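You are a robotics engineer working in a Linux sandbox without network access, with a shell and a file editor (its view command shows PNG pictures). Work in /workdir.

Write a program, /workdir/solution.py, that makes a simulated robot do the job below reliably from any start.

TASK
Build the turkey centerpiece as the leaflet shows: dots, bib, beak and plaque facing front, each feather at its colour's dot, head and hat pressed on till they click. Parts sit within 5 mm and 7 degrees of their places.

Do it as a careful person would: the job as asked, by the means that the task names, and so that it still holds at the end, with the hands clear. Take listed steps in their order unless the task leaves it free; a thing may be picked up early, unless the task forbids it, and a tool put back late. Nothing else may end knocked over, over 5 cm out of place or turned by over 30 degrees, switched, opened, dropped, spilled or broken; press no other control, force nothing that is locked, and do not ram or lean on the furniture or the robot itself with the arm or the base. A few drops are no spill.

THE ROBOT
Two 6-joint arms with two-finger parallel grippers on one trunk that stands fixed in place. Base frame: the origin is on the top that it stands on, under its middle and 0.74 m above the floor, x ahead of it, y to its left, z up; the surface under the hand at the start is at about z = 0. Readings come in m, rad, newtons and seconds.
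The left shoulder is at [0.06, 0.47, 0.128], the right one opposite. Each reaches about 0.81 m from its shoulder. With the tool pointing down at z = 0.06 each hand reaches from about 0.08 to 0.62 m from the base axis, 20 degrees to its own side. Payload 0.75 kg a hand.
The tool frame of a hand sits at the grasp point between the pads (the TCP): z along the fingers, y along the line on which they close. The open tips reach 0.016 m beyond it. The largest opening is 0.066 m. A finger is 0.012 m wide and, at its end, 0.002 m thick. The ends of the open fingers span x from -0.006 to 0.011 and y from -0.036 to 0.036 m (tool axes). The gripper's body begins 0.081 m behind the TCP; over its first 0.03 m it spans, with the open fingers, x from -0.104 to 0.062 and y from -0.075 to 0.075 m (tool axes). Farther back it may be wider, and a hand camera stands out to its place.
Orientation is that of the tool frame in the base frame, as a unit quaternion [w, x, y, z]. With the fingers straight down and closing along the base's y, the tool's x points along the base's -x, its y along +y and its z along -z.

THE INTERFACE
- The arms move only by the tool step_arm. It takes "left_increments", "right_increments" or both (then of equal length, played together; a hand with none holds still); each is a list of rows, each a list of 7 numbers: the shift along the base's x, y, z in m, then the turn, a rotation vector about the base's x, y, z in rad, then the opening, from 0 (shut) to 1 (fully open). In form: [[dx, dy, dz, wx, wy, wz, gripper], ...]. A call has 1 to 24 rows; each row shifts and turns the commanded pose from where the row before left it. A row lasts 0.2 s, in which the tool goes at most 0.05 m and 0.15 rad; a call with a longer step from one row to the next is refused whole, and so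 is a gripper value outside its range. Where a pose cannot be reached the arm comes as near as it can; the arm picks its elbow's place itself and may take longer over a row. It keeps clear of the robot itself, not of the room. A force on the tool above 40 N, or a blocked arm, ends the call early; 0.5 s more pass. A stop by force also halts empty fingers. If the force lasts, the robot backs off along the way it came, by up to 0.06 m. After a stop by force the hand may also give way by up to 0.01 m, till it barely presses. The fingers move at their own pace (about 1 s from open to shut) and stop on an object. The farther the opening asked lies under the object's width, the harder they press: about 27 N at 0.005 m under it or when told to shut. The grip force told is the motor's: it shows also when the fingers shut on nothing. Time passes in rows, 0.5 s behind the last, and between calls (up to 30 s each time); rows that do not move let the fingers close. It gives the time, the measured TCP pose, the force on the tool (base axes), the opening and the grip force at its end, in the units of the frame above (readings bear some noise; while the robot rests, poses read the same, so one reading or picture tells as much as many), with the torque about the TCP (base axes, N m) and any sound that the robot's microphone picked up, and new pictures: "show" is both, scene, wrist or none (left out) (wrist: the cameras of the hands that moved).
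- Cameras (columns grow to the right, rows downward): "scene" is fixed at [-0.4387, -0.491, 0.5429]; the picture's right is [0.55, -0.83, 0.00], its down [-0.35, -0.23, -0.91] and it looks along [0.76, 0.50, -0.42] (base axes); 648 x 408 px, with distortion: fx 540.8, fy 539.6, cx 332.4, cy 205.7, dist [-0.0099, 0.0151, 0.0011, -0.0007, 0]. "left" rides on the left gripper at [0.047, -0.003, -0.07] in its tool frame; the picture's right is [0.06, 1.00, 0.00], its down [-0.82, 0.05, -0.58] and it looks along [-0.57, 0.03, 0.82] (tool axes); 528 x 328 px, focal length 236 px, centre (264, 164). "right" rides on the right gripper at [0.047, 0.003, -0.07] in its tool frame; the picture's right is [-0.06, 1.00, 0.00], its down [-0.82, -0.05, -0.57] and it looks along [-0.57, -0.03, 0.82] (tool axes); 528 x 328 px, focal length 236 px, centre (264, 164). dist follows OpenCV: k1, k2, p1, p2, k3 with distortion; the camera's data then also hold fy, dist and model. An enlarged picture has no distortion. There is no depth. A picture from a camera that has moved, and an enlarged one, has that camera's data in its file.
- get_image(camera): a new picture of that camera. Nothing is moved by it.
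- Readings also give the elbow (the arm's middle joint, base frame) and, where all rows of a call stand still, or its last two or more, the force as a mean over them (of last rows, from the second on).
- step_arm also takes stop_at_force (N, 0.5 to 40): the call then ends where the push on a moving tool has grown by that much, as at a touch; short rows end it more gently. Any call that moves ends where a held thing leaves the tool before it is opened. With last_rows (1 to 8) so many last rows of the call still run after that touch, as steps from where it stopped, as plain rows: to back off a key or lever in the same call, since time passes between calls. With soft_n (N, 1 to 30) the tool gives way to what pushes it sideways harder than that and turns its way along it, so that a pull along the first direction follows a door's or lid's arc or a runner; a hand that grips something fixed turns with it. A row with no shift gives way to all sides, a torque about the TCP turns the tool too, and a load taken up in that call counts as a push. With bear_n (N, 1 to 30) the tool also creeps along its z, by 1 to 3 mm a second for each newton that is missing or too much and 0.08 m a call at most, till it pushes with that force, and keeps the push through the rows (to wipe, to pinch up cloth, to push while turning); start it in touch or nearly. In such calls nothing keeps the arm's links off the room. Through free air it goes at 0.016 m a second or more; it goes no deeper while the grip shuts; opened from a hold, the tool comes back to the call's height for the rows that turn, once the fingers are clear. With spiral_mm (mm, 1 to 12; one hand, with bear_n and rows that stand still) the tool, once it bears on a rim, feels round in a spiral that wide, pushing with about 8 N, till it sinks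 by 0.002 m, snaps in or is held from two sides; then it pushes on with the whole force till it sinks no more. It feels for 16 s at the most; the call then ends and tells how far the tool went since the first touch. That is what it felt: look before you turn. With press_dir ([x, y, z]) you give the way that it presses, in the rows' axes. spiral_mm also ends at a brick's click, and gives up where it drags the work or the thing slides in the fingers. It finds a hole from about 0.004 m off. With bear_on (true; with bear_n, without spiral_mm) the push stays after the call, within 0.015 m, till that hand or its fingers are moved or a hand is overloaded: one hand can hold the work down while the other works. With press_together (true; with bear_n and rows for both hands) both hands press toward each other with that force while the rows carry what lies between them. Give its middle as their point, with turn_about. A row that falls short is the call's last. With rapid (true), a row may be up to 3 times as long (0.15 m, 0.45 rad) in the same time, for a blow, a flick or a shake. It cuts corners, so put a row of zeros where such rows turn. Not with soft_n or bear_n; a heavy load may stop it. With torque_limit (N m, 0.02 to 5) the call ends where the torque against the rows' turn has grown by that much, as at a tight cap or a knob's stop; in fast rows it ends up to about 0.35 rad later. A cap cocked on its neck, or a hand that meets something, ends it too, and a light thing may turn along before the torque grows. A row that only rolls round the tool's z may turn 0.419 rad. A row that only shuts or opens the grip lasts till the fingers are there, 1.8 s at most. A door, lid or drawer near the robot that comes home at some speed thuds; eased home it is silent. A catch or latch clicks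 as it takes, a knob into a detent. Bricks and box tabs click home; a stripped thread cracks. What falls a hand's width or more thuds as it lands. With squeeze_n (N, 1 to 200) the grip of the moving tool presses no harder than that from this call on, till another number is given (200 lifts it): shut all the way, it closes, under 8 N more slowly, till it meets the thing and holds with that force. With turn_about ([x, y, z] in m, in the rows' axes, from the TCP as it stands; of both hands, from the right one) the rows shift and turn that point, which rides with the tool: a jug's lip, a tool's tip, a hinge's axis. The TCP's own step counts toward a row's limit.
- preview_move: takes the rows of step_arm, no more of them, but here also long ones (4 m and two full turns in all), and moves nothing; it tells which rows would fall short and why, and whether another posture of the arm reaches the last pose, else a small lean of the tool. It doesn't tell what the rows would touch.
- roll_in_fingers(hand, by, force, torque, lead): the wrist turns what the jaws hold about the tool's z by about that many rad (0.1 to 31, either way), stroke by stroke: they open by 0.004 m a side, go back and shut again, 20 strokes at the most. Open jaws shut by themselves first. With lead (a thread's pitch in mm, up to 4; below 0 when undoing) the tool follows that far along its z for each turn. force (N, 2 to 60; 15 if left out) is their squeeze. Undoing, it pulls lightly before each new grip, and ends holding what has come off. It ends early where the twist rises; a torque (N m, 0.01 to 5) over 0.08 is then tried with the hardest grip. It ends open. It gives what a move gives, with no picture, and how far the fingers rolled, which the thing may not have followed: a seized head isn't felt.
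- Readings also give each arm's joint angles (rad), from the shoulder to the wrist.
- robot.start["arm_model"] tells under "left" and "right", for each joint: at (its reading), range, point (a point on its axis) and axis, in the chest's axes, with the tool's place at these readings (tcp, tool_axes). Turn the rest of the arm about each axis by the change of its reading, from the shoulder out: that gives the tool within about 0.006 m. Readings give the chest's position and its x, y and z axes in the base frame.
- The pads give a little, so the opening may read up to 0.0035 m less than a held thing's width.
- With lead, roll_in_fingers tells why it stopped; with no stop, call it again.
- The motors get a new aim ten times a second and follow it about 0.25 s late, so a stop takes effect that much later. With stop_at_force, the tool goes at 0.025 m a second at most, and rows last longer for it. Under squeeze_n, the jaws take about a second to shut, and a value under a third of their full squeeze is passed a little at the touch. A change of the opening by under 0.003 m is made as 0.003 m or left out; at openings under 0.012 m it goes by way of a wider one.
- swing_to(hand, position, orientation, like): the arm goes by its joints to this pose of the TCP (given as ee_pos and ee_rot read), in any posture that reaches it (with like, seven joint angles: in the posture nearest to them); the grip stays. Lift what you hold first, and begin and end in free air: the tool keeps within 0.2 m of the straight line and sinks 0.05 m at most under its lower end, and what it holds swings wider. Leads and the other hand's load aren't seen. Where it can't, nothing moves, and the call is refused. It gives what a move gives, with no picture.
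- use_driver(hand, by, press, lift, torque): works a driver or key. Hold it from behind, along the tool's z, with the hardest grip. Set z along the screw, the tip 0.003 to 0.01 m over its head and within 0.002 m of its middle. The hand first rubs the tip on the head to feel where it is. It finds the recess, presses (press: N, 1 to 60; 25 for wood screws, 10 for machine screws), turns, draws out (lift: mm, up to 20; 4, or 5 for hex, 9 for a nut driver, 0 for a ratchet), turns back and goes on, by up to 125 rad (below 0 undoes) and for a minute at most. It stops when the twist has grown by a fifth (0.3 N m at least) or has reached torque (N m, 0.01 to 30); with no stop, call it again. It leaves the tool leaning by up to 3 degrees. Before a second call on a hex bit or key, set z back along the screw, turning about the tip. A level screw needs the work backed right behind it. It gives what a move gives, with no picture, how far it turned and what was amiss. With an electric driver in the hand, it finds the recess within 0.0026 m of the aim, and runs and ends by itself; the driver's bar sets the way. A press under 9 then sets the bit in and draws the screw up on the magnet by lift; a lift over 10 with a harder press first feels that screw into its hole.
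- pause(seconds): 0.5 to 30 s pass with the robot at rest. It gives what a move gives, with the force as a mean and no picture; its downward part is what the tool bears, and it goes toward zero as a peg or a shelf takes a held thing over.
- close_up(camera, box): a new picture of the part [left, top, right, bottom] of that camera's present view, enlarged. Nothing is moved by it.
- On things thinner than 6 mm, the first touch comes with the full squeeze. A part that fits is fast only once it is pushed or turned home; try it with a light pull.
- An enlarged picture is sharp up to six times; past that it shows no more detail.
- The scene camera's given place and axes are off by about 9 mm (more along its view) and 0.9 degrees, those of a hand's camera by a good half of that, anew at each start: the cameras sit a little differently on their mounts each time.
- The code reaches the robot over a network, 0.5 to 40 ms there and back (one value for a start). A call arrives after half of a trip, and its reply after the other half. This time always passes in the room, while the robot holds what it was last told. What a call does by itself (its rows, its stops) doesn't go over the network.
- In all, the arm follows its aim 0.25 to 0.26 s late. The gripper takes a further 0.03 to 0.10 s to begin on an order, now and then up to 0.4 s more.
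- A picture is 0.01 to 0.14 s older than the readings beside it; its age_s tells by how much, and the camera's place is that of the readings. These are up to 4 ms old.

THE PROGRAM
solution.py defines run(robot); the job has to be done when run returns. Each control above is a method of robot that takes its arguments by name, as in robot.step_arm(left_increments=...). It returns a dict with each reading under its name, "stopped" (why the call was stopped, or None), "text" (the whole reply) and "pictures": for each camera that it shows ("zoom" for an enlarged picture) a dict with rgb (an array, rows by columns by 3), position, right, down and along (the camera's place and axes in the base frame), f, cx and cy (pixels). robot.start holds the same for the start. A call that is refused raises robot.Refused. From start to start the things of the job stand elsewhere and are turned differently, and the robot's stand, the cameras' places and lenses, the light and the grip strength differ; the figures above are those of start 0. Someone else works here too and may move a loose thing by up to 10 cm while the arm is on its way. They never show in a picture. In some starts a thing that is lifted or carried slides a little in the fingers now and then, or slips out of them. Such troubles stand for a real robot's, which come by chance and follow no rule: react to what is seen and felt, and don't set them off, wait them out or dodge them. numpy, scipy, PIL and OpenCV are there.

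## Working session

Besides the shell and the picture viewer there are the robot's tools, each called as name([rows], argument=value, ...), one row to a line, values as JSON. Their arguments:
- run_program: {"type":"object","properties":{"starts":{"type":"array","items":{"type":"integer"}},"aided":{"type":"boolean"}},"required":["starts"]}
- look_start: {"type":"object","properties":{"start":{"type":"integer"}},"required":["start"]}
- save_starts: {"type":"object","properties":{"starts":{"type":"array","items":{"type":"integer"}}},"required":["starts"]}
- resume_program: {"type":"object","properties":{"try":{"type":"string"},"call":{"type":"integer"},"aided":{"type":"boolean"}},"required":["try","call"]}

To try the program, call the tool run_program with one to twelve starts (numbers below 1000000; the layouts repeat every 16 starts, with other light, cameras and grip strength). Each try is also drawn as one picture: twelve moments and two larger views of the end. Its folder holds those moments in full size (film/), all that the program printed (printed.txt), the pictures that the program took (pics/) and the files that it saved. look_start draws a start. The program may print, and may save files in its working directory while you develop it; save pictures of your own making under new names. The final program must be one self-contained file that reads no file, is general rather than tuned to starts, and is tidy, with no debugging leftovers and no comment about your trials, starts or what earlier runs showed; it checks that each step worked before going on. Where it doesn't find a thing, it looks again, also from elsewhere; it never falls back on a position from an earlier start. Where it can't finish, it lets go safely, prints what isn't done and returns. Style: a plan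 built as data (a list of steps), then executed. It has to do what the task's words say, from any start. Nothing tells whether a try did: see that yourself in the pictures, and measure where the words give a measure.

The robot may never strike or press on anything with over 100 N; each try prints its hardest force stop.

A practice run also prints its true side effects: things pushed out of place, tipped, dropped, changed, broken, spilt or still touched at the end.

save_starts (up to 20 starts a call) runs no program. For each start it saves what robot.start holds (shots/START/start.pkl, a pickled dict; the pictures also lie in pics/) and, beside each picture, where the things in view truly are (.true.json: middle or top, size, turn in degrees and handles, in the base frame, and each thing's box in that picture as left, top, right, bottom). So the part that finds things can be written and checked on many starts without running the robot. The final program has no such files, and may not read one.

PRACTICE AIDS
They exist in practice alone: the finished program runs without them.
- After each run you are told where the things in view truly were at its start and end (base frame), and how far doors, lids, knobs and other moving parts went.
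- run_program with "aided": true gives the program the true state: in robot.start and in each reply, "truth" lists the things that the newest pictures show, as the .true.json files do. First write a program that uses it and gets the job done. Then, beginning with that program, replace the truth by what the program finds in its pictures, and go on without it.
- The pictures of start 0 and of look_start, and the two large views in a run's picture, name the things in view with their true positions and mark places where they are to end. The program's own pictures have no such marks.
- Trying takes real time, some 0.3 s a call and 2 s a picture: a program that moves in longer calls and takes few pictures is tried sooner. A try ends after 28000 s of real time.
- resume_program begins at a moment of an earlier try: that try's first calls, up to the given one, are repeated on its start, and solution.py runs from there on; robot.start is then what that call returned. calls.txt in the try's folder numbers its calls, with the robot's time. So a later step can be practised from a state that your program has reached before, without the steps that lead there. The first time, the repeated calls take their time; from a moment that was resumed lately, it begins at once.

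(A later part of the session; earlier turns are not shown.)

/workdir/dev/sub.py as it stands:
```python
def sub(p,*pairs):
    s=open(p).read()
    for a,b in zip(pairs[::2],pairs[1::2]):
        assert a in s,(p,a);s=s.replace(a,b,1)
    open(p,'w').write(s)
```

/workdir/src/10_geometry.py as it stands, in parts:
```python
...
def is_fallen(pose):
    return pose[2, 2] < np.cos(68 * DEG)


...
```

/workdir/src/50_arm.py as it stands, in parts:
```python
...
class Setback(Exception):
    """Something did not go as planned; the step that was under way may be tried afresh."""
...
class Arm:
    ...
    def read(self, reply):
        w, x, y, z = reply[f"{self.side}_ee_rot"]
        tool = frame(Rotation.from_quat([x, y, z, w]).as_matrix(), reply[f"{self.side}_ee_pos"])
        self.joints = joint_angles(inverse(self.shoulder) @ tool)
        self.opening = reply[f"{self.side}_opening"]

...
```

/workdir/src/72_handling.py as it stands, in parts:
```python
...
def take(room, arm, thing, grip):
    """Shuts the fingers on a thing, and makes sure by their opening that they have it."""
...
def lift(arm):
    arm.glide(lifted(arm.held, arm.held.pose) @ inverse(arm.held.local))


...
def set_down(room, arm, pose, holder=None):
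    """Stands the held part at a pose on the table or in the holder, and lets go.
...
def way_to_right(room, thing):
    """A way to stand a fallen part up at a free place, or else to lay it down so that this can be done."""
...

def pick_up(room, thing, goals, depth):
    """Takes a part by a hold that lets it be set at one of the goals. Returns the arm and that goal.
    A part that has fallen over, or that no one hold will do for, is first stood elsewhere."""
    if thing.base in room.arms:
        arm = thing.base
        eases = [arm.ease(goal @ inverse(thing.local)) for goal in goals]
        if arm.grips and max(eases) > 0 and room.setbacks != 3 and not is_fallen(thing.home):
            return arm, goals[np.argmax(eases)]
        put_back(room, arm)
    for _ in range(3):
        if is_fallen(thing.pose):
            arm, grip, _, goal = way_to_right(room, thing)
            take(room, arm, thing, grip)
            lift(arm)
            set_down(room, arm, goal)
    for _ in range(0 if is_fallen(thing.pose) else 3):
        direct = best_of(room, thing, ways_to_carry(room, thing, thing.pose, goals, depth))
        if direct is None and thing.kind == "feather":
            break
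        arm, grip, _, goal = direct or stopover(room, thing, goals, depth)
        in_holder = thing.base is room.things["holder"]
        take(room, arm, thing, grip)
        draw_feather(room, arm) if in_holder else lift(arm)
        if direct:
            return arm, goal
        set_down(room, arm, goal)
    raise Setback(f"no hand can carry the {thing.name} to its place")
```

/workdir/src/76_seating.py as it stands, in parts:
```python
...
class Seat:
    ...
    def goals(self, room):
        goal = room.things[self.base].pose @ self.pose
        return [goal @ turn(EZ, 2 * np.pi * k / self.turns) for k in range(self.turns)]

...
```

```bash
cd /workdir && cat src/74_aligning.py src/76_seating.py src/77_pressing.py
```

```text
# ---------------------------------------------------------------- lining a held part up with its place

def watch_posts(room, arm, base, hover, tools):
    """Two postures from which the other arm sees the held part at hover and its base from different sides,
    the clearer view last. They leave room for the working arm at the given tool poses."""
    watcher, thing, spot = arm.partner, arm.held, hover[:3, 3]
    working = [arm.parts(arm.reach(tool)) + [(thing.shape, tool @ thing.local)] for tool in tools]
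    hiders = arm.parts(arm.reach(hover @ inverse(thing.local))) + room.standing([thing, base])
    marks = carry(hover, thing.shape.skin), carry(base.pose, base.shape.skin)
    marks = np.vstack([room.random.choice(points[cdist(points, [spot])[:, 0] < 70 * MM], 60) for points in marks])
    postures = room.viewpoints(watcher, spot, (0.22, 0.29), (22, 34, 46, 58))
    rated = []
    for joints in room.clear_postures(watcher, postures, itertools.chain(*working), 0.1):
        view = room.bare_view(watcher, joints)
        away = view.camera[:3, 3] - spot
        shown = in_sight(view, marks, hiders + view.arms[:1]).reshape(2, -1).mean(1).prod()
        slant = 1 - abs(unit(away)[2] - 0.55) - 0.4 * (unit(away) @ hover[:3, 0]) ** 4
        ease = 1 + 0.3 * min(leeway(joints), 0.3) - 0.1 * travel(watcher.joints, joints) + room.whim()
        rated.append((joints, unit(away), shown ** 1.4 * slant * ease / np.sqrt(np.linalg.norm(away))))
    if not rated:
        raise Setback(f"the {watcher.side} arm finds no place to watch from")
    postures, ways, merits = map(np.array, zip(*rated))
    pairs = np.outer(merits, merits) * (0.1 + np.sqrt(np.maximum(1 - (ways @ ways.T) ** 2, 0)))
    chosen = sorted(np.unravel_index(pairs.argmax(), pairs.shape), key=lambda index: merits[index])
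    return postures[chosen]


class Gauge:
    """Narrows down a part's pose, at first known to within cov, by pictures that show it along with its base."""

    def __init__(self, room, part, base, cov):
        self.room, self.part, self.base, self.cov = room, part, base, cov
        self.looks = self.glimpses = 0

    @property
    def seen(self):
        return self.looks > 0 or self.glimpses > 1

    @property
    def doubt(self):
        """The standard deviation of the part's place, in the level direction that is least well known."""
        return np.sqrt(np.linalg.eigvalsh(self.cov[:2, :2]).max()) if self.looks else np.inf

    def look(self, arm):
        """Takes one picture into account, and counts it if it shows both."""
        room, part, base = self.room, self.part, self.base
        near = carry(base.pose, base.shape.skin)
        near = near[cdist(near, [part.pose[:3, 3]])[:, 0] < part.shape.radius + 45 * MM]
        view = room.look(arm, np.r_[carry(part.pose, part.shape.points), near])
        doubt = shaky(view, base.pose, 1.5 * MM, 0.4 * DEG) + spread(1 * MM, 0.5 * DEG)
        anchor = room.sight(view, base, doubt)
        if anchor.support < 0.4:
            anchor = Fit(base.pose, 2 * doubt, doubt)
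        seen_base, to_part = anchor.pose @ inverse(base.pose), lever(part.pose[:3, 3] - base.pose[:3, 3])
        depth = np.r_[part.pose[:3, 3] - view.camera[:3, 3], 0, 0, 0] * 0.012
        noise = to_part @ anchor.cov @ to_part.T + np.outer(depth, depth) + spread(0.25 * MM, 0.3 * DEG)
        found = room.sight(view, part, 1.5 * (self.cov + noise) + spread(0.8 * MM, 0.6 * DEG), seen_base @ part.pose)
        if found.support < 0.7:
            wide = self.cov + spread(4 * MM, 5 * DEG)
            farther = room.sight(view, part, wide + noise, seen_base @ part.pose)
            if farther.support > max(found.support + 0.12, 0.65):
                found, self.cov = farther, wide
        if found.support > 0.45:
            gain = self.cov @ np.linalg.inv(self.cov + noise + found.noise)
            part.put(nudge(part.pose, gain @ offset(part.pose, inverse(seen_base) @ found.pose)), part.base)
            self.cov = self.cov - gain @ self.cov
            self.looks += anchor.support > 0 and found.support > 0.6
            self.glimpses += anchor.support > 0


# ---------------------------------------------------------------- putting a held part into its seat

@dataclass
class Seat:
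    """A part's pose on its base, how deep it goes in, and in how many turns it looks the same.
    foot gives the half sizes of a sharp-edged foot; a part without one has a lead-in of its own."""
    part: str
    base: str
    pose: np.ndarray
    depth: float
    turns: int = 1
    foot: tuple = ()
    clicks: bool = False

    def goals(self, room):
        goal = room.things[self.base].pose @ self.pose
        return [goal @ turn(EZ, 2 * np.pi * k / self.turns) for k in range(self.turns)]

    def nearest_goal(self, room):
        return min(self.goals(room), key=lambda goal: apart(goal, room.things[self.part].pose)[1])

    def miss(self, room):
        """The step from the seat to the part, in the seat's axes."""
        return offset(np.eye(4), inverse(self.nearest_goal(room)) @ room.things[self.part].pose)

    def holds(self, room):
        """Whether the part is all the way in the seat, and straight."""
        miss = self.miss(room)
        angles = miss[3:5] if self.turns > 2 else miss[3:]
        return np.linalg.norm(miss[:2]) < 4.5 * MM and miss[2] < 3.5 * MM and np.linalg.norm(angles) < 6.5 * DEG

    def is_entered(self, room):
        """Whether the part is at least part of the way in."""
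        miss = self.miss(room)
        return (room.things[self.part].base is room.things[self.base] and np.linalg.norm(miss[:2]) < 4.5 * MM
                and miss[2] < self.depth + 2 * MM and np.linalg.norm(miss[3:5]) < 15 * DEG)

    def bears(self, room):
        """Whether the part is in the seat, or, if it has yet to click, rests on its peg."""
        return self.is_entered(room) and (self.clicks or self.holds(room))


FAN = Seat("fan", "plinth", shift(0, 56 * MM, 21 * MM), 11 * MM, foot=(66, 9.3))
FEATHERS = [Seat(f"{colour} feather", "fan", fan_spoke(colour) @ shift(z=43 * MM), 23 * MM, turns=2)
            for colour in ("yellow", "green", "orange", "red", "purple", "teal", "pink")]
BODY = Seat("body", "plinth", shift(0, -2 * MM, 21 * MM), 11 * MM, foot=(20, 14))
HEAD = Seat("head", "body", shift(z=84 * MM), 7 * MM, clicks=True)
HAT = Seat("hat", "head", shift(z=35.7 * MM), 7 * MM, turns=24, clicks=True)
PLAQUE = Seat("plaque", "plinth", shift(0, -60 * MM, 21 * MM), 11 * MM, foot=(60, 6))
SEATS = [FAN, *FEATHERS, BODY, HEAD, HAT, PLAQUE]
TWIST_IN_GRIP = {"feather": 0.7, "head": 5, "hat": 5}  # degrees; a flat blade lies true between the pads


def entry(seat, signs):
    """A part's poses, seen from its seat: those that lead up to the rim, and those within it.
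    A sharp foot dips one corner in, slantwise, finds the two walls there, and then comes upright."""
    if not seat.foot:
        inside = seat.depth - (3 if seat.clicks else 7) * MM
        return [shift(z=seat.depth + height * MM) for height in (12, 8, 4)], [shift(z=inside)]
    foot = np.array(seat.foot) * MM
    lean, press = np.minimum(np.arcsin(2 * MM / foot + 0.028), 15 * DEG), 1.2 * MM + foot / 60
    tilted = turn(EY, signs[0] * lean[0]) @ turn(EX, -signs[1] * lean[1]) @ shift(*(-foot * signs))
    poses = [shift(*(signs * (foot + np.minimum(-foot * np.sin(lean) - height, press))), seat.depth + height) @ tilted
             for height in np.array([11, 7, 3, -5.5]) * MM]
    return poses[:3], [poses[3], shift(*(signs * press), seat.depth - 5.5 * MM), shift(*(signs * press), 1 * MM)]


def track_plinth(room, arm, doubt=4 * MM):
    """Follows the plinth, which slides a little when a part is pushed into it. Tells whether it was seen."""
    plinth = room.things["plinth"]
    view = room.look(arm, carry(plinth.pose, plinth.shape.points), 15 + doubt / MM)
    cov = shaky(view, plinth.pose, 1 * MM, 0.3 * DEG) + spread([doubt, doubt, 0], [0, 0, doubt / 0.11])
    found = room.sight(view, plinth, cov)
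    if found.support > 0.45:
        plinth.put(level(nudge(plinth.pose, cov @ np.linalg.solve(cov + found.noise, offset(plinth.pose, found.pose)))))
    return found.support > 0.45


def confirm_plinth(room, arm):
    """Follows the plinth over a longer way, and gives it up for lost if it isn't seen."""
    if not track_plinth(room, arm, 10 * MM):
        room.things["plinth"].forget()
        raise Setback("the plinth is not where it was")


class Seating:
    """One arm fits the part that it holds into a slot while the other watches."""

    def __init__(self, room, arm, seat, goal):
        self.room, self.arm, self.watcher, self.seat = room, arm, arm.partner, seat
        self.part, self.base = room.things[seat.part], room.things[seat.base]
        self.local = inverse(self.base.pose) @ goal
        self.hover = self.above = self.within = self.posts = None

    @property
    def goal(self):
        return self.base.pose @ self.local

    @property
    def miss(self):
        """Where the part is, seen from its seat."""
        return (inverse(self.goal) @ self.part.pose)[:3, 3]

    def tool_for(self, pose):
        return self.goal @ pose @ inverse(self.part.local)

    def draw_near(self):
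        """Chooses the way into the seat and the places to watch from, and brings the part over the seat."""
        room, arm, seat = self.room, self.arm, self.seat
        corners = itertools.product((-1, 1), repeat=2) if seat.foot else [(1, 1)]
        ways = [entry(seat, np.array(signs)) for signs in corners]
        options = [(arm, arm.hold, [self.tool_for(pose) for pose in above + within], above, within)
                   for above, within in ways]
        easiest = max(options, key=lambda option: min(map(arm.ease, option[2])))
        tools, self.above, self.within = (best_of(room, self.part, options) or easiest)[2:]
        self.hover = self.above.pop(0)
        self.posts = watch_posts(room, arm, self.base, self.goal @ self.hover,
                                 [tools[0], tools[3], *way_in(self.tool_for(np.eye(4)))])
        bring(room, arm, self.tool_for(shift(z=8 * MM) @ self.hover))
        arm.glide(self.tool_for(self.hover))

    def line_up(self, slide, twist, pivot):
        """Measures the part against its base from two sides and from the hand that holds it, given how far
        it may have slid, twisted and pivoted between the pads. Tells whether it was seen well enough."""
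        to_part = lever(self.part.pose[:3, 3] - self.arm.pose[:3, 3])
        cov = spread(slide, twist) + to_part @ spread(0, [0, pivot, 0], self.arm.pose[:3, :3]) @ to_part.T
        gauge = Gauge(self.room, self.part, self.base, cov)
        for post in sorted(self.posts, key=lambda joints: travel(joints, self.watcher.joints)):
            self.room.peer(self.watcher, post)
            gauge.look(self.watcher)
        gauge.look(self.arm)
        return gauge.doubt < 1.5 * MM

    def insert(self):
        """Leads the part past the rim and pushes it down; tells whether it got there."""
        for pose in self.above:
            self.arm.glide(self.tool_for(pose))
        for pose in self.within:
            self.arm.glide(self.tool_for(pose), 2.5 * MM, touching=True)
        if self.miss[2] < self.seat.depth - 3 * MM:
            self.push_home()
        return self.miss[2] < self.seat.depth / 2 and np.linalg.norm(self.miss[:2]) < 10 * MM

    def push_home(self):
        """Pushes the part down its slot, and rocks it all round if it sticks."""
        for beyond in (2, 5, 8):
            aside, height = np.clip(self.miss[:2], -2 * MM, 2 * MM), self.miss[2]
            self.arm.glide(self.tool_for(shift(*aside, -beyond * MM)), 2.5 * MM, touching=True)
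            if self.miss[2] < 1.5 * MM or height - 0.7 * MM < self.miss[2] < 3 * MM:
                return
        if self.miss[2] > 3 * MM:
            rock(self.arm, self.goal @ shift(z=-5 * MM), 3 * DEG)
            self.arm.glide(self.tool_for(shift(z=-2 * MM)), 2.5 * MM, touching=True)

    def back_off(self):
        way_out = self.goal[:3, 2] * (self.hover[2, 3] - self.miss[2])
        self.arm.glide(shift(*way_out) @ self.arm.pose, 4 * MM, touching=True)
        self.arm.glide(self.tool_for(self.hover))
        track_plinth(self.room, self.watcher)

    def fit_part(self):
        """Lines the part up and puts it in; backs off and measures again if it catches on the rim."""
        self.draw_near()
        for failures in range(3):
            if not self.arm.grips:
                raise Setback(f"the {self.part.name} has slipped out of the fingers")
            if self.line_up(3 * MM, TWIST_IN_GRIP.get(self.part.kind, 2) * DEG, (4 if failures else 2) * DEG):
                if self.insert():
                    return
                self.back_off()
            else:
                confirm_plinth(self.room, self.watcher)
        for seat in SEATS:
            if seat.part == self.base.name:
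                examine(self.room, seat, self.watcher)
        raise Setback(f"the {self.part.name} does not go into its place")


def bear_down(room, arm, tool):
    """Pushes down at a tool pose, ever harder, till something clicks or gives way; tells whether it clicked."""
    clicks = room.line.clicks
    for push in range(4, 37, 4):
        arm.follow([arm.reach(tool)], touching=True, push=push)
        miss = offset(tool, arm.pose)
        if room.line.clicks > clicks or np.linalg.norm(miss[:2]) > 6 * MM or miss[2] < -5 * MM:
            break
    arm.follow([arm.joints], touching=True)
    return room.line.clicks > clicks


class PegSeating(Seating):
    """The same for a part that goes on a peg."""

    def sight_base(self, pose):
        view = self.room.look(self.watcher, carry(pose, self.base.shape.points), 20)
        cov = shaky(view, pose, 0.5 * MM, 0.2 * DEG) + spread([1 * MM, 1 * MM, 4 * MM], 1 * DEG)
        return self.room.sight(view, self.base, cov, pose)

    def base_follows(self):
        """Gives the part a tug too short to pull its base out of the plinth, and tells whether that rises too."""
        self.room.peer(self.watcher, self.posts[-1])
        before = self.sight_base(self.base.pose)
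        self.arm.glide(shift(z=6 * MM) @ self.arm.pose, 2.5 * MM, touching=True)
        after = self.sight_base(before.pose)
        sight_line = unit(self.base.middle - (self.watcher.pose @ self.watcher.mount)[:3, 3])
        upward = EZ - sight_line[2] * sight_line
        rise = (carry(after.pose, self.base.shape.centre) - carry(before.pose, self.base.shape.centre)) @ upward
        return rise / upward[2] > 1.5 * MM and after.support > max(0.5, before.support - 0.1)

    def engage(self):
        """Sets the part on with a light push; tells whether the peg has entered its hole."""
        arm, depth, clicks = self.arm, self.seat.depth, self.room.line.clicks
        arm.glide(self.tool_for(shift(z=depth + 6 * MM)))
        arm.settle(self.tool_for(shift(z=depth + 2.5 * MM)), tries=6)
        inside = self.tool_for(self.within[0])
        for push in (1, 3, 6):
            arm.glide(inside, 2.5 * MM, touching=True, push=push)
        arm.follow([arm.joints], touching=True, push=1)
        if self.room.line.clicks > clicks or self.miss[2] < depth - 3.5 * MM:
            return True
        self.line_up(1.5 * MM, 2 * DEG, 2 * DEG)
        if self.miss[2] + 0.4 * np.linalg.norm(self.miss[:2]) < depth + 0.3 * MM:
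            return True
        return self.base_follows()

    def insert(self):
        clicks = self.room.line.clicks
        engaged = self.engage()
        if engaged and self.room.line.clicks == clicks:
            self.arm.glide(self.tool_for(self.within[0]), 2.5 * MM, touching=True, push=2)
            bear_down(self.room, self.arm, self.tool_for(np.eye(4)))
        self.part.clicked = self.room.line.clicks > clicks
        return engaged


def examine(room, seat, arm=None, enough=None):
    """Measures a part that stands free against its base, from ever new sides, till it is seen to be right.
    The first look is from where the given arm is."""
    part, base = room.things[seat.part], room.things[seat.base]
    gauge, tried = Gauge(room, part, base, spread(2.5 * MM, np.array([3, 3, 10 if seat.clicks else 3]) * DEG)), []
    for _ in range(5):
        gauge.look(arm or go_and_see(room, part, part.pose, tried, (30, 42, 55), bool(part.shape.tells)))
        arm, sure = None, gauge.seen and (seat.turns > 2 or gauge.cov[5, 5] < (2.5 * DEG) ** 2)
        if gauge.looks > 2 or sure and (enough or seat.holds)(room):
            break
    if not gauge.seen:
        part.forget()
        raise Setback(f"the {part.name} is gone from its place")


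def mount(room, seat):
    """Carries a part to its seat, fits it, lets go, and makes sure that it sits there."""
    part, base = room.things[seat.part], room.things[seat.base]
    place_plinth(room)
    if part.clicked or seat.bears(room):
        return
    if seat.is_entered(room) and room.setbacks % 2:
        arm, grip = hold_in_place(room, part, GRIPS[part.kind])
        take(room, arm, part, grip)
        seating = Seating(room, arm, seat, seat.nearest_goal(room))
        seating.push_home()
    else:
        arm, goal = pick_up(room, part, seat.goals(room), seat.depth)
        seating = (PegSeating if seat.clicks else Seating)(room, arm, seat, goal)
        seating.fit_part()
    height = np.clip(seating.miss[2], 0, 6 * MM) if seat.clicks and not part.clicked else 0
    let_go(arm, base)
    part.put(seating.goal @ shift(z=height), base)
    track_plinth(room, arm.partner)
    examine(room, seat, arm.partner, seat.bears)
    if not seat.bears(room):
        raise Setback(f"the {part.name} does not sit right")
    if not seat.clicks:
        part.put(seat.nearest_goal(room), base)


# ---------------------------------------------------------------- pressing a part on till it clicks

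def upright_grips(height, width, overlap):
    """Holds on a part's axis with which to press from straight above."""
    return [replace(grip, fault=30 * grip.fault) for grip in pinches((0, 0, height), width, ALL_ROUND, 10, overlap)]


def turn_straight(room, seat, arm, grip, press):
    """Takes hold of a part that is on its peg, sets it straight, and if need be presses it home."""
    part, height = room.things[seat.part], seat.miss(room)[2]
    take(room, arm, part, grip)
    try:
        miss = seat.miss(room)
        arm.glide(part.pose @ nudge(np.eye(4), np.r_[0, 0, 0, -miss[3:]]) @ grip.pose, touching=True)
        part.clicked = part.clicked or press and bear_down(room, arm, shift(z=-height) @ arm.pose)
    finally:
        let_go(arm, room.things[seat.base])
    part.put(seat.nearest_goal(room) @ shift(z=0 if part.clicked else height), part.base)


def press_head(room, seat):
    """Turns the head by its cheeks till the beak is to the front, and presses it home by its peg."""
    head = room.things[seat.part]

    def straight(_):
        return np.linalg.norm(seat.miss(room)[3:]) < 4 * DEG

    mount(room, seat)
    for rounds in range(5):
        if head.clicked and seat.holds(room) and (straight(room) or rounds > 2):
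            return
        twist = abs(seat.miss(room)[5]) > 3 * DEG and (head.clicked or rounds < 2)
        arm, grip = hold_in_place(room, head, GRIPS["head"] if twist else upright_grips(39, 5, 2.3))
        turn_straight(room, seat, arm, grip, press=not twist)
        examine(room, seat, enough=straight)
        head.clicked = head.clicked or not twist and seat.miss(room)[2] < 1.5 * MM
    raise Setback("the head does not click home with its beak to the front")


def press_hat(room, seat):
    """Presses on the hat's crown with shut fingers."""
    hat, crown = room.things[seat.part], room.things[seat.part].shape.points[:, 2].max()
    mount(room, seat)
    if not (hat.clicked and seat.holds(room)):
        arm, grip = hold_in_place(room, hat, upright_grips(crown / MM, -16, -1))
        approach(room, arm, hat, grip.pose, 0)
        arm.settle(shift(z=3 * MM) @ hat.pose @ grip.pose)
        hat.clicked = bear_down(room, arm, shift(z=-2 * MM) @ hat.pose @ grip.pose) or hat.clicked
        draw_back(arm)
        examine(room, seat)
        hat.clicked = hat.clicked or room.setbacks > 0 and seat.miss(room)[2] < 0.7 * MM
    if not (hat.clicked and seat.holds(room)):
        raise Setback("the hat does not click home")
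```

```bash
cd /workdir && grep -n "def is_fallen" -A4 src/*.py && python3 - <<'E'
exec(open('/workdir/dev/sub.py').read())
sub('src/72_handling.py','''def pick_up(room, thing, goals, depth):
    """Takes a part by a hold that lets it be set at one of the goals. Returns the arm and that goal.
    A part that has fallen over, or that no one hold will do for, is first stood elsewhere."""
''','''def stand_up(room, thing):
    """Stands a part that has fallen over on its foot again."""
    for _ in range(3):
        arm, grip, _, goal = way_to_right(room, thing)
        take(room, arm, thing, grip)
        lift(arm)
        set_down(room, arm, goal)
        if not is_fallen(thing.pose):
            return
    raise Setback(f"the {thing.name} is still lying down")


def pick_up(room, thing, goals, depth):
    """Takes a part by a hold that lets it be set at one of the goals. Returns the arm and that goal.
    A part that no one hold will do for is first stood elsewhere."""
''','''    for _ in range(3):
        if is_fallen(thing.pose):
            arm, grip, _, goal = way_to_right(room, thing)
            take(room, arm, thing, grip)
            lift(arm)
            set_down(room, arm, goal)
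    for _ in range(0 if is_fallen(thing.pose) else 3):
''','''    if is_fallen(thing.pose):
        stand_up(room, thing)
    for _ in range(3):
''')
E
rm -f dev/fallen.py; ./build.sh dev/hooks.py dev/full.py dev/topple.py; cat src/50_arm.py
```

```text
src/10_geometry.py:100:def is_fallen(pose):
src/10_geometry.py-101-    return pose[2, 2] < np.cos(68 * DEG)
src/10_geometry.py-102-
src/10_geometry.py-103-
src/10_geometry.py-104-def spread(place, angle, axes=np.eye(3)):


# ---------------------------------------------------------------- one arm

UPPER_LENGTH, FORE_LENGTH, HAND_LENGTH = 0.30585, 0.3, 0.1997
WIDE_OPEN = 66 * MM
ROOMY = 18 * MM
JOINT_LIMITS = np.array([[-2.2, -1.2, 0.0, -2.9, 0.25, -2.95], [2.2, 1.36, 2.6, 2.9, 2.13, 2.95]])
# How far a joint trails its command: by friction, by more friction under load, and by the load itself.
JOINT_SLACK, LOAD_SLACK, LOAD_DROOP = 0.001 * np.array([[3.6, 2.4, 6, 1.6, 1.6, 3.6], [0, 11.6, 3.3, 14, 0, 0],
                                                        [0, 23, 21, 100, 60, 0]])
JOINT_GIVE = 1 / np.array([100, 230, 230, 50, 90, 10])
JOINT_REACH = np.array([0.5, 0.55, 0.45, 0.2, 0.25, 0.12])
# How far off the readings may be: joint zeros, the arm's base, the camera on its mount.
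FLAW_SIZES = np.r_[np.array([0.7, 0.7, 0.7, 2, 2, 2]) * DEG, [3 * MM] * 3, [0.4 * DEG] * 3,
                   [5 * MM] * 3, [0.5 * DEG] * 3]


class Setback(Exception):
    """Something did not go as planned; the step that was under way may be tried afresh."""


class Line:
    """Passes calls on to the robot, and counts the clicks that its microphone picks up."""

    def __init__(self, robot):
        self.robot, self.start, self.clicks = robot, robot.start, 0

    def call(self, control, **arguments):
        try:
            reply = getattr(self.robot, control)(**arguments)
        except self.robot.Refused as refusal:
            raise Setback(f"{control} was refused: {refusal}") from refusal
        self.clicks += any(sound in str(reply.get("heard")) for sound in ("snap", "click"))
        return reply


def link_poses(joints):
    """Poses of upper arm, forearm and tool, seen from the shoulder."""
    upper = turn(EZ, joints[0]) @ turn(EY, joints[1])
    fore = upper @ shift(z=UPPER_LENGTH) @ turn(EY, joints[2]) @ turn(EZ, joints[3])
    tool = fore @ shift(z=FORE_LENGTH) @ turn(EY, joints[4]) @ turn(EZ, joints[5]) @ shift(z=HAND_LENGTH)
    return upper, fore, tool


def vertical_levers(joints):
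    """Each joint's levers for upright forces: at the fingertips, and summed over the links that it bears."""
    upper, fore, tool = link_poses(joints)
    hinges = np.array([0 * EZ] * 2 + [fore[:3, 3]] * 2 + [carry(fore, FORE_LENGTH * EZ)] * 2)
    axes = np.array([EZ, upper[:3, 1], upper[:3, 1], fore[:3, 2], fore[:3, 1], tool[:3, 2]])
    places = (carry(tool, [3 * MM, 0, 12 * MM]), carry(tool, [-0.01, 0, -0.12]),
              carry(fore, 0.15 * EZ), carry(upper, 0.2 * EZ))
    tip, hand, forearm, upper_arm = ((np.cross(place - hinges, EZ) * axes).sum(1) for place in places)
    return tip, hand + forearm * [0, 1, 1, 0, 0, 0] + upper_arm * [0, 1, 0, 0, 0, 0]


def joint_angles(tool):
    """The elbow-up joint angles for a tool pose seen from the shoulder; a straight elbow if it is too far."""
    wrist = tool[:3, 3] - HAND_LENGTH * tool[:3, 2]
    bend = (wrist @ wrist - UPPER_LENGTH ** 2 - FORE_LENGTH ** 2) / (2 * UPPER_LENGTH * FORE_LENGTH)
    waist, elbow = np.arctan2(wrist[1], wrist[0]), np.arccos(np.clip(bend, -1, 1))
    shoulder = (np.arctan2(np.hypot(*wrist[:2]), wrist[2])
                - np.arctan2(FORE_LENGTH * np.sin(elbow), UPPER_LENGTH + FORE_LENGTH * np.cos(elbow)))
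    rest = (turn(EZ, waist) @ turn(EY, shoulder + elbow)).T @ tool
    return np.array([waist, shoulder, elbow, np.arctan2(rest[1, 2], rest[0, 2]),
                     np.arccos(np.clip(rest[2, 2], -1, 1)), np.arctan2(rest[2, 1], -rest[2, 0])])


def leeway(joints):
    """How far the joints are from their limits, the elbow from stretching,
    the hand from folding onto the forearm, and the wrist from coming over the shoulder."""
    stretching = max(joints[2] - 0.4, 0.2 * (joints[2] - 0.4))
    folding = 2.1 - 0.35 * (abs(joints[5]) - 1.5) - joints[4]
    overhead = np.sin(joints[1]) + np.sin(joints[1] + joints[2]) - 0.25
    return min((joints - JOINT_LIMITS[0]).min(), (JOINT_LIMITS[1] - joints).min(), stretching, folding, overhead)


def travel(joints, other):
    """A rough measure, in metres, of how far the arm moves between two postures."""
    return np.linalg.norm((other - joints) * JOINT_REACH, axis=-1)


def sweep(joints, other, spacing):
    return np.linspace(joints, other, int(travel(joints, other) / spacing) + 2)[1:]


class Arm:
    """One arm: where its tool truly is, what it holds, and how to move it in spite of its soft joints."""

    def __init__(self, line, side):
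        self.line, self.side, self.partner = line, side, None
        start = line.start
        self.shoulder = shift(*np.add(start["chest position"], start["arm_model"][side]["point"][1]))
        self.read(start)
        picture = start["pictures"][side]
        axes = Rotation.from_matrix(np.c_[picture["right"], picture["down"], picture["along"]]).as_matrix()
        self.given_mount = inverse(self.shoulder @ link_poses(self.joints)[2]) @ frame(axes, picture["position"])
        self.set_flaws(np.zeros(len(FLAW_SIZES)))
        self.aim, self.sag = self.joints, np.zeros(6)
        self.grip = min(self.opening / WIDE_OPEN, 1.0)
        self.rest = np.array([0.25 * np.sign(self.shoulder[1, 3]), -0.2, 1.45, 0, 1.5, 0])
        self.gains = None
        self.held = self.hold = None

    def set_flaws(self, flaws):
        self.flaws, self.zeros = flaws, flaws[:6]
        self.base, self.mount = nudge(self.shoulder, flaws[6:12]), nudge(self.given_mount, flaws[12:])

    def read(self, reply):
        w, x, y, z = reply[f"{self.side}_ee_rot"]
        tool = frame(Rotation.from_quat([x, y, z, w]).as_matrix(), reply[f"{self.side}_ee_pos"])
        self.joints = joint_angles(inverse(self.shoulder) @ tool)
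        self.opening = reply[f"{self.side}_opening"]

    def take_command(self):
        """Gives the robot a known pose to count the later steps from; the hand must be in free air."""
        self.aim = self.joints + LOAD_DROOP * vertical_levers(self.joints)[1]
        tool = self.shoulder @ link_poses(self.aim)[2]
        orientation = np.roll(Rotation.from_matrix(tool[:3, :3]).as_quat(), 1).tolist()
        self.read(self.line.call("swing_to", hand=self.side, position=tool[:3, 3].tolist(), orientation=orientation))
        self.sag = np.zeros(6)

    def tool_at(self, joints):
        return self.base @ link_poses(joints + self.zeros)[2]

    @property
    def pose(self):
        return self.tool_at(self.joints)

    @property
    def grips(self):
        """Whether the fingers stand as far apart as the hold needs."""
        return max(self.hold.width - 5 * MM, 0.4 * self.hold.width) < self.opening < self.hold.width + 3 * MM

    def joints_for(self, pose, spare=0.0):
        """The readings at which the tool truly has this pose, or None if it is out of reach."""
        joints = joint_angles(inverse(self.base) @ pose) - self.zeros
        return joints if leeway(joints) > spare else None

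    def ease(self, pose):
        return leeway(joint_angles(inverse(self.base) @ pose) - self.zeros)

    def reach(self, pose):
        joints = self.joints_for(pose, -0.04)
        if joints is None:
            raise Setback(f"the {self.side} arm cannot reach that far")
        return joints

    def parts(self, joints=None, opening=None):
        """The arm's hand, forearm and upper arm as (shape, pose)."""
        upper, fore, tool = self.base @ link_poses((self.joints if joints is None else joints) + self.zeros)
        hand = hand_shape(round(self.opening if opening is None else opening, 4))
        return [(hand, tool), (FOREARM, fore), (UPPER_ARM, upper)]

    def margins(self, joints, obstacles, opening):
        """How near the arm and what it holds come to the obstacles in a posture, and how low they reach."""
        upper, fore, tool = self.base @ link_poses(joints + self.zeros)
        hand = [PALM_POINTS, *finger_points(FINGER_POINTS, opening)]
        if self.held:
            hand.append(carry(self.held.local, self.held.shape.skin))
        points = np.r_[carry(tool, np.vstack(hand)), carry(fore, FOREARM.skin)]
        return obstacles.gap(np.r_[points, carry(upper, UPPER_ARM.skin)]), points[:, 2].min()

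    def is_clear(self, joints, obstacles, floor):
        gap, lowest = self.margins(joints, obstacles, WIDE_OPEN)
        return gap > ROOMY and lowest > floor

    def send(self, aims):
        """Commands a list of postures as rows of tool steps."""
        rows = []
        for aim in aims:
            step = offset(link_poses(self.aim)[2], link_poses(aim)[2])
            count = int(max(np.linalg.norm(step[:3]) / 0.048, np.linalg.norm(step[3:]) / 0.145)) + 1
            rows += [[*map(float, step / count), float(self.grip)]] * count
            self.aim = aim
        for first in range(0, len(rows), 24):
            reply = self.line.call("step_arm", **{f"{self.side}_increments": rows[first:first + 24]})
            self.read(reply)
            self.partner.read(reply)
            if reply["stopped"] or "out of reach" in reply["text"]:
                self.aim, self.sag = self.joints, np.zeros(6)
                raise Setback(f"the {self.side} arm was stopped: {reply['stopped'] or 'out of reach'}")

    def follow(self, path, touching=False, push=0.0):
        """Moves through postures, ready to press straight down with push newtons on what it meets.
        Each joint is led by its slack, which is given back at the end."""
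        stops = np.array([self.joints, *path, path[-1], path[-1]])
        steps = np.diff(stops[:-2], axis=0)
        ways = np.sign([steps[0], *steps, steps[-1], 0 * steps[-1]]) * (abs(steps).sum(0) > 0.0007)
        tips, loads = np.swapaxes([vertical_levers(joints) for joints in stops], 0, 1)
        lead = ways * (JOINT_SLACK + LOAD_SLACK * abs(loads)) + LOAD_DROOP * loads - JOINT_GIVE * tips * push
        self.send(stops + lead + self.sag)
        if not touching:
            if travel(self.joints, path[-1]) > 35 * MM:
                raise Setback(f"the {self.side} arm did not get to where it was sent")
            self.sag = self.sag + (path[-1] - self.joints) / 2

    def glide(self, pose, spacing=8 * MM, **options):
        """Moves the tool straight to a pose."""
        self.follow(np.array([self.reach(stop) for stop in between(self.pose, pose, spacing)]), **options)

    def settle(self, pose, within=1 * MM, tries=5):
        for _ in range(tries):
            distance, angle = apart(self.pose, pose)
            if max(distance, 0.1 * angle) < within:
                break
            self.glide(pose)

    def open_to(self, opening):
        if self.grip != min(opening / WIDE_OPEN, 1.0):
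            self.grip = min(opening / WIDE_OPEN, 1.0)
            self.send([self.aim] * 3)
```

```bash
cd /workdir && cat src/60_room.py src/78_plinth.py
```

```text
# ---------------------------------------------------------------- what is where, and how to get there

TALLEST_THING, TALLEST_TURKEY, TALLEST_PART = 0.27, 0.21, 0.135
TABLE_COLOUR = np.array([0.47, 0.53, 0.57])


class Thing:
    """Something on the table. It may ride on a base: another thing, or the arm that holds it."""

    def __init__(self, name, shape):
        self.name, self.kind, self.shape = name, name.split()[-1], shape
        self.base = self.local = self.last_seen = self.home = None
        self.clicked = False

    @property
    def known(self):
        return self.local is not None and (not isinstance(self.base, Thing) or self.base.known)

    @property
    def pose(self):
        return self.local if self.base is None else self.base.pose @ self.local

    @property
    def middle(self):
        return carry(self.pose, self.shape.centre)

    def put(self, pose, base=None):
        self.base, self.local = base, pose if base is None else inverse(base.pose) @ pose

    def forget(self):
        self.last_seen = self.pose if self.known else self.last_seen
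        self.base, self.local, self.clicked = None, None, False

    def rides_on(self, other):
        return self is other or isinstance(self.base, Thing) and self.base.rides_on(other)


class Room:
    """All that is known about the table and the arms, and the means to move about and to look."""

    def __init__(self, robot):
        self.line = Line(robot)
        self.arms = [Arm(self.line, "left"), Arm(self.line, "right")]
        self.arms[0].partner, self.arms[1].partner = self.arms[::-1]
        shapes = {"plinth": plinth_shape(), "leaflet": leaflet_shape(), "holder": holder_shape(),
                  "fan": fan_shape(), "body": body_shape(), "plaque": plaque_shape(), "head": head_shape(),
                  "hat": hat_shape(), **{f"{colour} feather": feather_shape(colour) for colour in COLOURS}}
        self.things = {name: Thing(name, shape) for name, shape in shapes.items()}
        self.random = np.random.default_rng(0)
        self.calibrated, self.work_place, self.setbacks = False, None, 0

    @property
    def floor(self):
        """The height above which nothing unknown can stand."""
        if not (self.things["plinth"].known and self.things["leaflet"].known):
            return TALLEST_THING
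        lost = [thing.last_seen for thing in self.things.values() if not thing.known and thing.last_seen is not None]
        return TALLEST_TURKEY if any(pose[2, 3] > 15 * MM for pose in lost) else TALLEST_PART

    @property
    def free_arms(self):
        return [arm for arm in self.arms if not arm.held]

    def whim(self):
        """A random term for a merit, so that other choices are made once a step has failed."""
        return 0.15 * min(self.setbacks, 2) * self.random.normal()

    def load_of(self, thing):
        """The thing and all that rides on it."""
        return [other for other in self.things.values() if other.rides_on(thing)]

    def standing(self, without=()):
        """The robot's fixed parts and the known things, as (shape, pose)."""
        fixed = [(POLE, np.eye(4))] + [(ARM_BASE, shift(*arm.shoulder[:2, 3])) for arm in self.arms]
        return fixed + [(thing.shape, thing.pose) for thing in self.things.values()
                        if thing.known and thing not in without]

    def scenery(self, without=()):
        return self.standing(without) + self.arms[0].parts() + self.arms[1].parts()

    def obstacles(self, arm, without=()):
        return Obstacles(self.standing([arm.held, *without]) + arm.partner.parts())

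    def posture_test(self, arm, goal, floor, roomy=ROOMY):
        """A test for postures on the arm's way to the goal: whether they leave room, and keep above the floor.
        Near both ends it asks for less."""
        obstacles, ends = self.obstacles(arm), np.array([arm.joints, goal])
        end_margins = np.array([arm.margins(joints, obstacles, arm.opening) for joints in ends])
        least_leeway = min(0.02, *map(leeway, ends)) - 0.02

        def clear(joints):
            wanted = (end_margins + np.outer(travel(ends, joints), [0.15, 0.3])).min(0)
            wanted = np.minimum(wanted, [roomy, floor]) - [1.5 * MM, 10 * MM]
            return leeway(joints) > least_leeway and np.all(arm.margins(joints, obstacles, arm.opening) > wanted)

        return clear

    def route(self, arm, goal):
        """Postures to pass through on a clear way to the goal, or None. It keeps high where it can."""
        if arm.margins(goal, self.obstacles(arm), arm.opening)[0] <= 0:
            return None
        clear = self.posture_test(arm, goal, self.floor)

        def free(joints, other):
            return all(map(clear, self.random.permutation(sweep(joints, other, 10 * MM))))

        trees, stop = ([[arm.joints]], [[goal]]), arm.joints
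        for count in range(3000):
            mine, theirs = trees[count % 2], trees[1 - count % 2]
            way = mine[int(len(mine) * self.random.random() ** 0.5)]
            if count:
                stride = self.random.normal(size=6) * [0.4, 0.4, 0.5, 0.4, 0.5, 0.3] - [0, 0.5, 0, 0, 0, 0]
                stop = way[-1] + stride * self.random.uniform(0.2, 1) ** 2
                if leeway(stop) < 0.02 or not free(way[-1], stop):
                    continue
                mine.append(way + [stop])
            nearest = min(theirs, key=lambda other: travel(other[-1], stop))
            if free(stop, nearest[-1]):
                return shortened((mine[-1] + nearest[::-1])[::-1 if count % 2 else 1], free)
        return None

    def go(self, arm, goal):
        """Takes the arm to a posture through free air; the other arm makes way if it has to."""
        stops = self.route(arm, goal)
        if stops is None:
            self.drive(arm.partner, self.route(arm.partner, arm.partner.rest) or [arm.partner.joints])
            stops = self.route(arm, goal)
        if stops is None:
            raise Setback(f"there is no clear way for the {arm.side} arm")
        self.drive(arm, stops)

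    def drive(self, arm, stops):
        legs = [[*sweep(a, b, 28 * MM), b] for a, b in zip(stops, stops[1:])]
        if travel(stops[0], stops[-1]) > 3 * MM:
            arm.follow(np.vstack(legs)[:-1])

    def peer(self, arm, goal):
        """Takes an empty hand to a posture to look from, and spreads its fingers out of the view."""
        self.go(arm, goal)
        arm.open_to(WIDE_OPEN)

    def rise(self, arm):
        """Lifts the hand above everything on the table by the shoulder alone."""
        joints = arm.joints
        while arm.tool_at(joints)[2, 3] < TALLEST_THING + 0.05 and joints[1] > JOINT_LIMITS[0, 1]:
            joints = joints - [0, 0.02, 0, 0, 0, 0]
        with suppress(Setback):
            self.drive(arm, [arm.joints, joints])
        arm.take_command()

    def park(self, arm):
        if travel(arm.joints, arm.rest) > 15 * MM:
            self.go(arm, arm.rest)

    def viewpoints(self, arm, target, distances, elevations):
        """Postures in which the arm's camera looks at the target from these distances and elevations."""
        found, to_tool = [], inverse(arm.mount)
        for distance, elevation, azimuth in itertools.product(distances, elevations, range(0, 360, 20)):
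            away = bearing(azimuth * DEG, elevation * DEG)
            camera = pointing(-away, EZ, target + distance * away)
            found += [arm.joints_for(camera @ turn(EZ, roll * DEG) @ to_tool, 0.08) for roll in range(0, 360, 45)]
        return [joints for joints in found if joints is not None]

    def clear_postures(self, arm, postures, also=(), floor=None):
        """Those of the postures that leave room to all that stands, one by one."""
        obstacles = Obstacles(self.standing() + list(also))
        return (joints for joints in postures if arm.is_clear(joints, obstacles, floor or self.floor))

    def bare_view(self, arm, joints=None):
        """The arm's whole view with no picture in it, for working out what it would show."""
        parts = arm.parts() if joints is None else arm.parts(joints, WIDE_OPEN)
        return View(self.line.start["pictures"][arm.side], parts[0][1] @ arm.mount, arms=parts + arm.partner.parts())

    def look(self, arm, points=None, margin=8):
        """A new picture from the arm's camera, enlarged about the points if they are given."""
        whole = self.bare_view(arm)
        if points is None:
            picture = self.line.call("get_image", camera=arm.side)["pictures"][arm.side]
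        else:
            pixels = np.clip(whole.project(points)[0], 0, whole.size)
            size = np.clip((np.ptp(pixels, axis=0) + 2 * margin) / whole.size, 1 / 5, 1).max() * whole.size
            corner = np.clip((pixels.max(0) + pixels.min(0) - size) / 2, 0, whole.size - size)
            region = [int(edge) for edge in (*corner, *(corner + size))]
            picture = self.line.call("close_up", camera=arm.side, box=region)["pictures"]["zoom"]
        if arm.gains is None:
            arm.gains = self.white_balance(View(picture, whole.camera))
        return View(picture, whole.camera, arm.gains, whole.arms)

    def white_balance(self, view):
        """The gains that give the table top, the bluest thing below the camera, its own colour."""
        pixels = pixel_grid(view, 4).reshape(-1, 2)
        bare = np.isinf(trace(view, pixels, self.scenery())[0]) & on_table(view.table_points(pixels, 0))
        colours = view.colours(pixels[bare][None], 1.5)[0]
        blueness = colours[:, 2] / (colours[:, 0] + 0.05)
        low, high = np.percentile(blueness, [60, 90])
        return TABLE_COLOUR / np.median(colours[(blueness >= low) & (blueness <= high)], axis=0)

    def sight(self, view, thing, cov, pose=None):
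        """Fits a thing to a view. The head's outline doesn't show how it is turned, so its beak is sought first."""
        pose, others = thing.pose if pose is None else pose, self.scenery([thing])
        found = fit(view, thing.shape, pose, cov, others)
        if thing.kind != "head":
            return found
        turned, sure = face_front(view, thing.shape, found.pose, others, 90)
        if sure:
            faced = fit(view, thing.shape, pose @ inverse(found.pose) @ turned,
                        cov + spread(0, [0, 0, 4 * DEG], pose[:3, :3]), others)
            if faced.support > found.support + (0.04 if apart(turned, found.pose)[1] > 35 * DEG else -0.04):
                return faced
        return replace(found, noise=found.noise + spread(0, [0, 0, 30 * DEG], pose[:3, :3]))


def shortened(stops, free):
    """The way without those stops that can be passed by."""
    kept, at = [stops[0]], 0
    while at < len(stops) - 1:
        at = next((far for far in range(len(stops) - 1, at + 1, -1) if free(stops[at], stops[far])), at + 1)
        kept.append(stops[at])
    return kept


def on_table(points):
    """Whether points lie over the part of the table that the arms work on."""
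    return (points[..., 0] > -0.02) & (points[..., 0] < 0.73) & (abs(points[..., 1]) < 0.58)


# ---------------------------------------------------------------- turning the plinth to where it can be worked on

def rim_of(thing):
    """Points all round the sides of a block."""
    corners = oblong(*thing.shape.points[:, :2].max(0) / MM, z=20)
    return np.vstack([np.linspace(a, b, 40) for a, b in zip(corners, np.roll(corners, -1, 0))])


def workable(room, pose):
    """Whether every part that is still to come could be brought into its seat if the plinth stood at this pose."""
    plinth, kept = room.things["plinth"], {thing: (thing.base, thing.local) for thing in room.things.values()}
    loads = {arm: arm.held for arm in room.arms if arm.held}
    plinth.put(pose)
    for arm, thing in loads.items():
        thing.put(thing.home)
        arm.held = None
    try:
        for seat in [seat for seat in SEATS if not room.things[seat.part].rides_on(plinth)]:
            part, goals = room.things[seat.part], seat.goals(room)
            start = part.pose if part.kind == "feather" else goals[0]
            if not best_of(room, part, ways_to_carry(room, part, start, goals, seat.depth)):
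                return False
            part.put(goals[0], room.things[seat.base])
        return True
    finally:
        for thing, (base, local) in kept.items():
            thing.base, thing.local = base, local
        for arm, thing in loads.items():
            arm.held = thing


def work_places(room):
    """Free poses for the plinth, the handiest first: its back to the left arm, and near to both arms."""
    plinth, shoulder = room.things["plinth"], room.arms[0].shoulder[:2, 3]
    obstacles, rim = Obstacles(room.standing(room.load_of(plinth))), rim_of(plinth)
    places = itertools.product(np.arange(0.42, 0.58, 0.01), np.arange(-77, -46, 2), np.arange(-10, 11, 5))

    def awkwardness(place):
        distance, azimuth, angle = place
        return max(distance - 0.49, 0.3 * (0.49 - distance)) + (0.08 * abs(azimuth + 59) + 0.11 * abs(angle)) * DEG

    for distance, azimuth, angle in sorted(places, key=awkwardness):
        pose = shift(*(shoulder + distance * bearing(azimuth * DEG, 0)[:2])) @ turn(EZ, (azimuth + 90 + angle) * DEG)
        if obstacles.gap(carry(pose, rim)) > 12 * MM:
            yield pose


def slide_path(room, thing, goal):
    """Poses along a clear way over the table from the thing's place to the goal, or None."""
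    obstacles, start, rim = Obstacles(room.standing(room.load_of(thing))), level(thing.pose), rim_of(thing)
    ends = np.array([[*pose[:2, 3], heading(pose)] for pose in (start, goal)])
    ends[1, 2] = ends[0, 2] + offset(start, goal)[5]
    wanted = min(11 * MM, obstacles.gap(carry(start, rim)) - 1 * MM)
    for boldness in np.linspace(0.2 * min(room.setbacks, 1), 1, 600):
        stops = np.array([ends[0], *ends + room.random.normal(size=(2, 3)) * [0.06, 0.06, 0.3] * boldness, ends[1]])
        if boldness > 0.5 and room.random.random() < 0.5:
            stops[2:, 2] -= 2 * np.pi * np.sign(ends[1, 2] - ends[0, 2])
        path = [shift(x, y) @ turn(EZ, yaw) for a, b in zip(stops, stops[1:])
                for x, y, yaw in np.linspace(a, b, int(np.linalg.norm((b - a) * [1, 1, 0.13]) / (8 * MM)) + 2)[1:]]
        if all(obstacles.gap(carry(pose, rim)) > wanted for pose in room.random.permutation(path)):
            return path
    return None


def slide(room, thing, path):
    """Slides a thing along as much of the path as one hold allows."""
    obstacles = Obstacles(room.standing(room.load_of(thing)))

    def stretch(arm, grip):
        postures = []
        for tool in [stand_off(thing.pose @ grip.pose)] + [pose @ grip.pose for pose in path]:
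            joints = arm.joints_for(tool, 0.06)
            if joints is None or arm.margins(joints, obstacles, grip.gape)[0] < 6 * MM:
                break
            if postures and abs(joints - postures[-1]).max() > 1 or arm.joints_for(stand_off(tool), 0.03) is None:
                break
            postures.append(joints)
        return postures[1:]

    holds = [(arm, grip, stretch(arm, grip)) for arm in room.arms for grip in GRIPS[thing.kind]
             if best_of(room, thing, [(arm, grip, way_in(thing.pose @ grip.pose))])]
    if not any(postures for _, _, postures in holds):
        raise Setback(f"no hand can slide the {thing.name}")
    arm, grip, postures = max(holds, key=lambda hold: len(hold[2]) * (1 - hold[1].fault / 3 + room.whim() / 3))
    take(room, arm, thing, grip)
    try:
        arm.follow(np.array(postures), touching=True)
        end = path[len(postures) - 1]
        miss = offset(level(thing.pose), end)
        arm.glide(nudge(end, miss) @ grip.pose, touching=True)
    finally:
        let_go(arm)
        thing.put(level(thing.pose))


def is_near(pose, other, distance, angle):
    return other is not None and np.all(np.array(apart(pose, other)) < (distance, angle))


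def place_plinth(room):
    """Sees to it that the plinth stands where all of its seats are within reach, sliding it stretch by stretch."""
    plinth = room.things["plinth"]
    find_missing(room)
    if is_near(plinth.pose, room.work_place, 30 * MM, 12 * DEG):
        return
    if len(room.load_of(plinth)) > 1 and workable(room, plinth.pose):
        room.work_place = plinth.pose
        return
    empty_hands(room)
    places = (pose for pose in itertools.islice(work_places(room), 120) if workable(room, pose))
    for goal in itertools.islice(places, 25):
        for _ in range(5):
            path = slide_path(room, plinth, goal)
            if path is None or is_near(plinth.pose, goal, 16 * MM, 7 * DEG):
                break
            slide(room, plinth, path)
            confirm_plinth(room, go_and_see(room, plinth, plinth.pose, []))
        if path and workable(room, plinth.pose):
            room.work_place = plinth.pose
            return
    raise Setback("the plinth cannot be brought to a place where it can be worked on")
```

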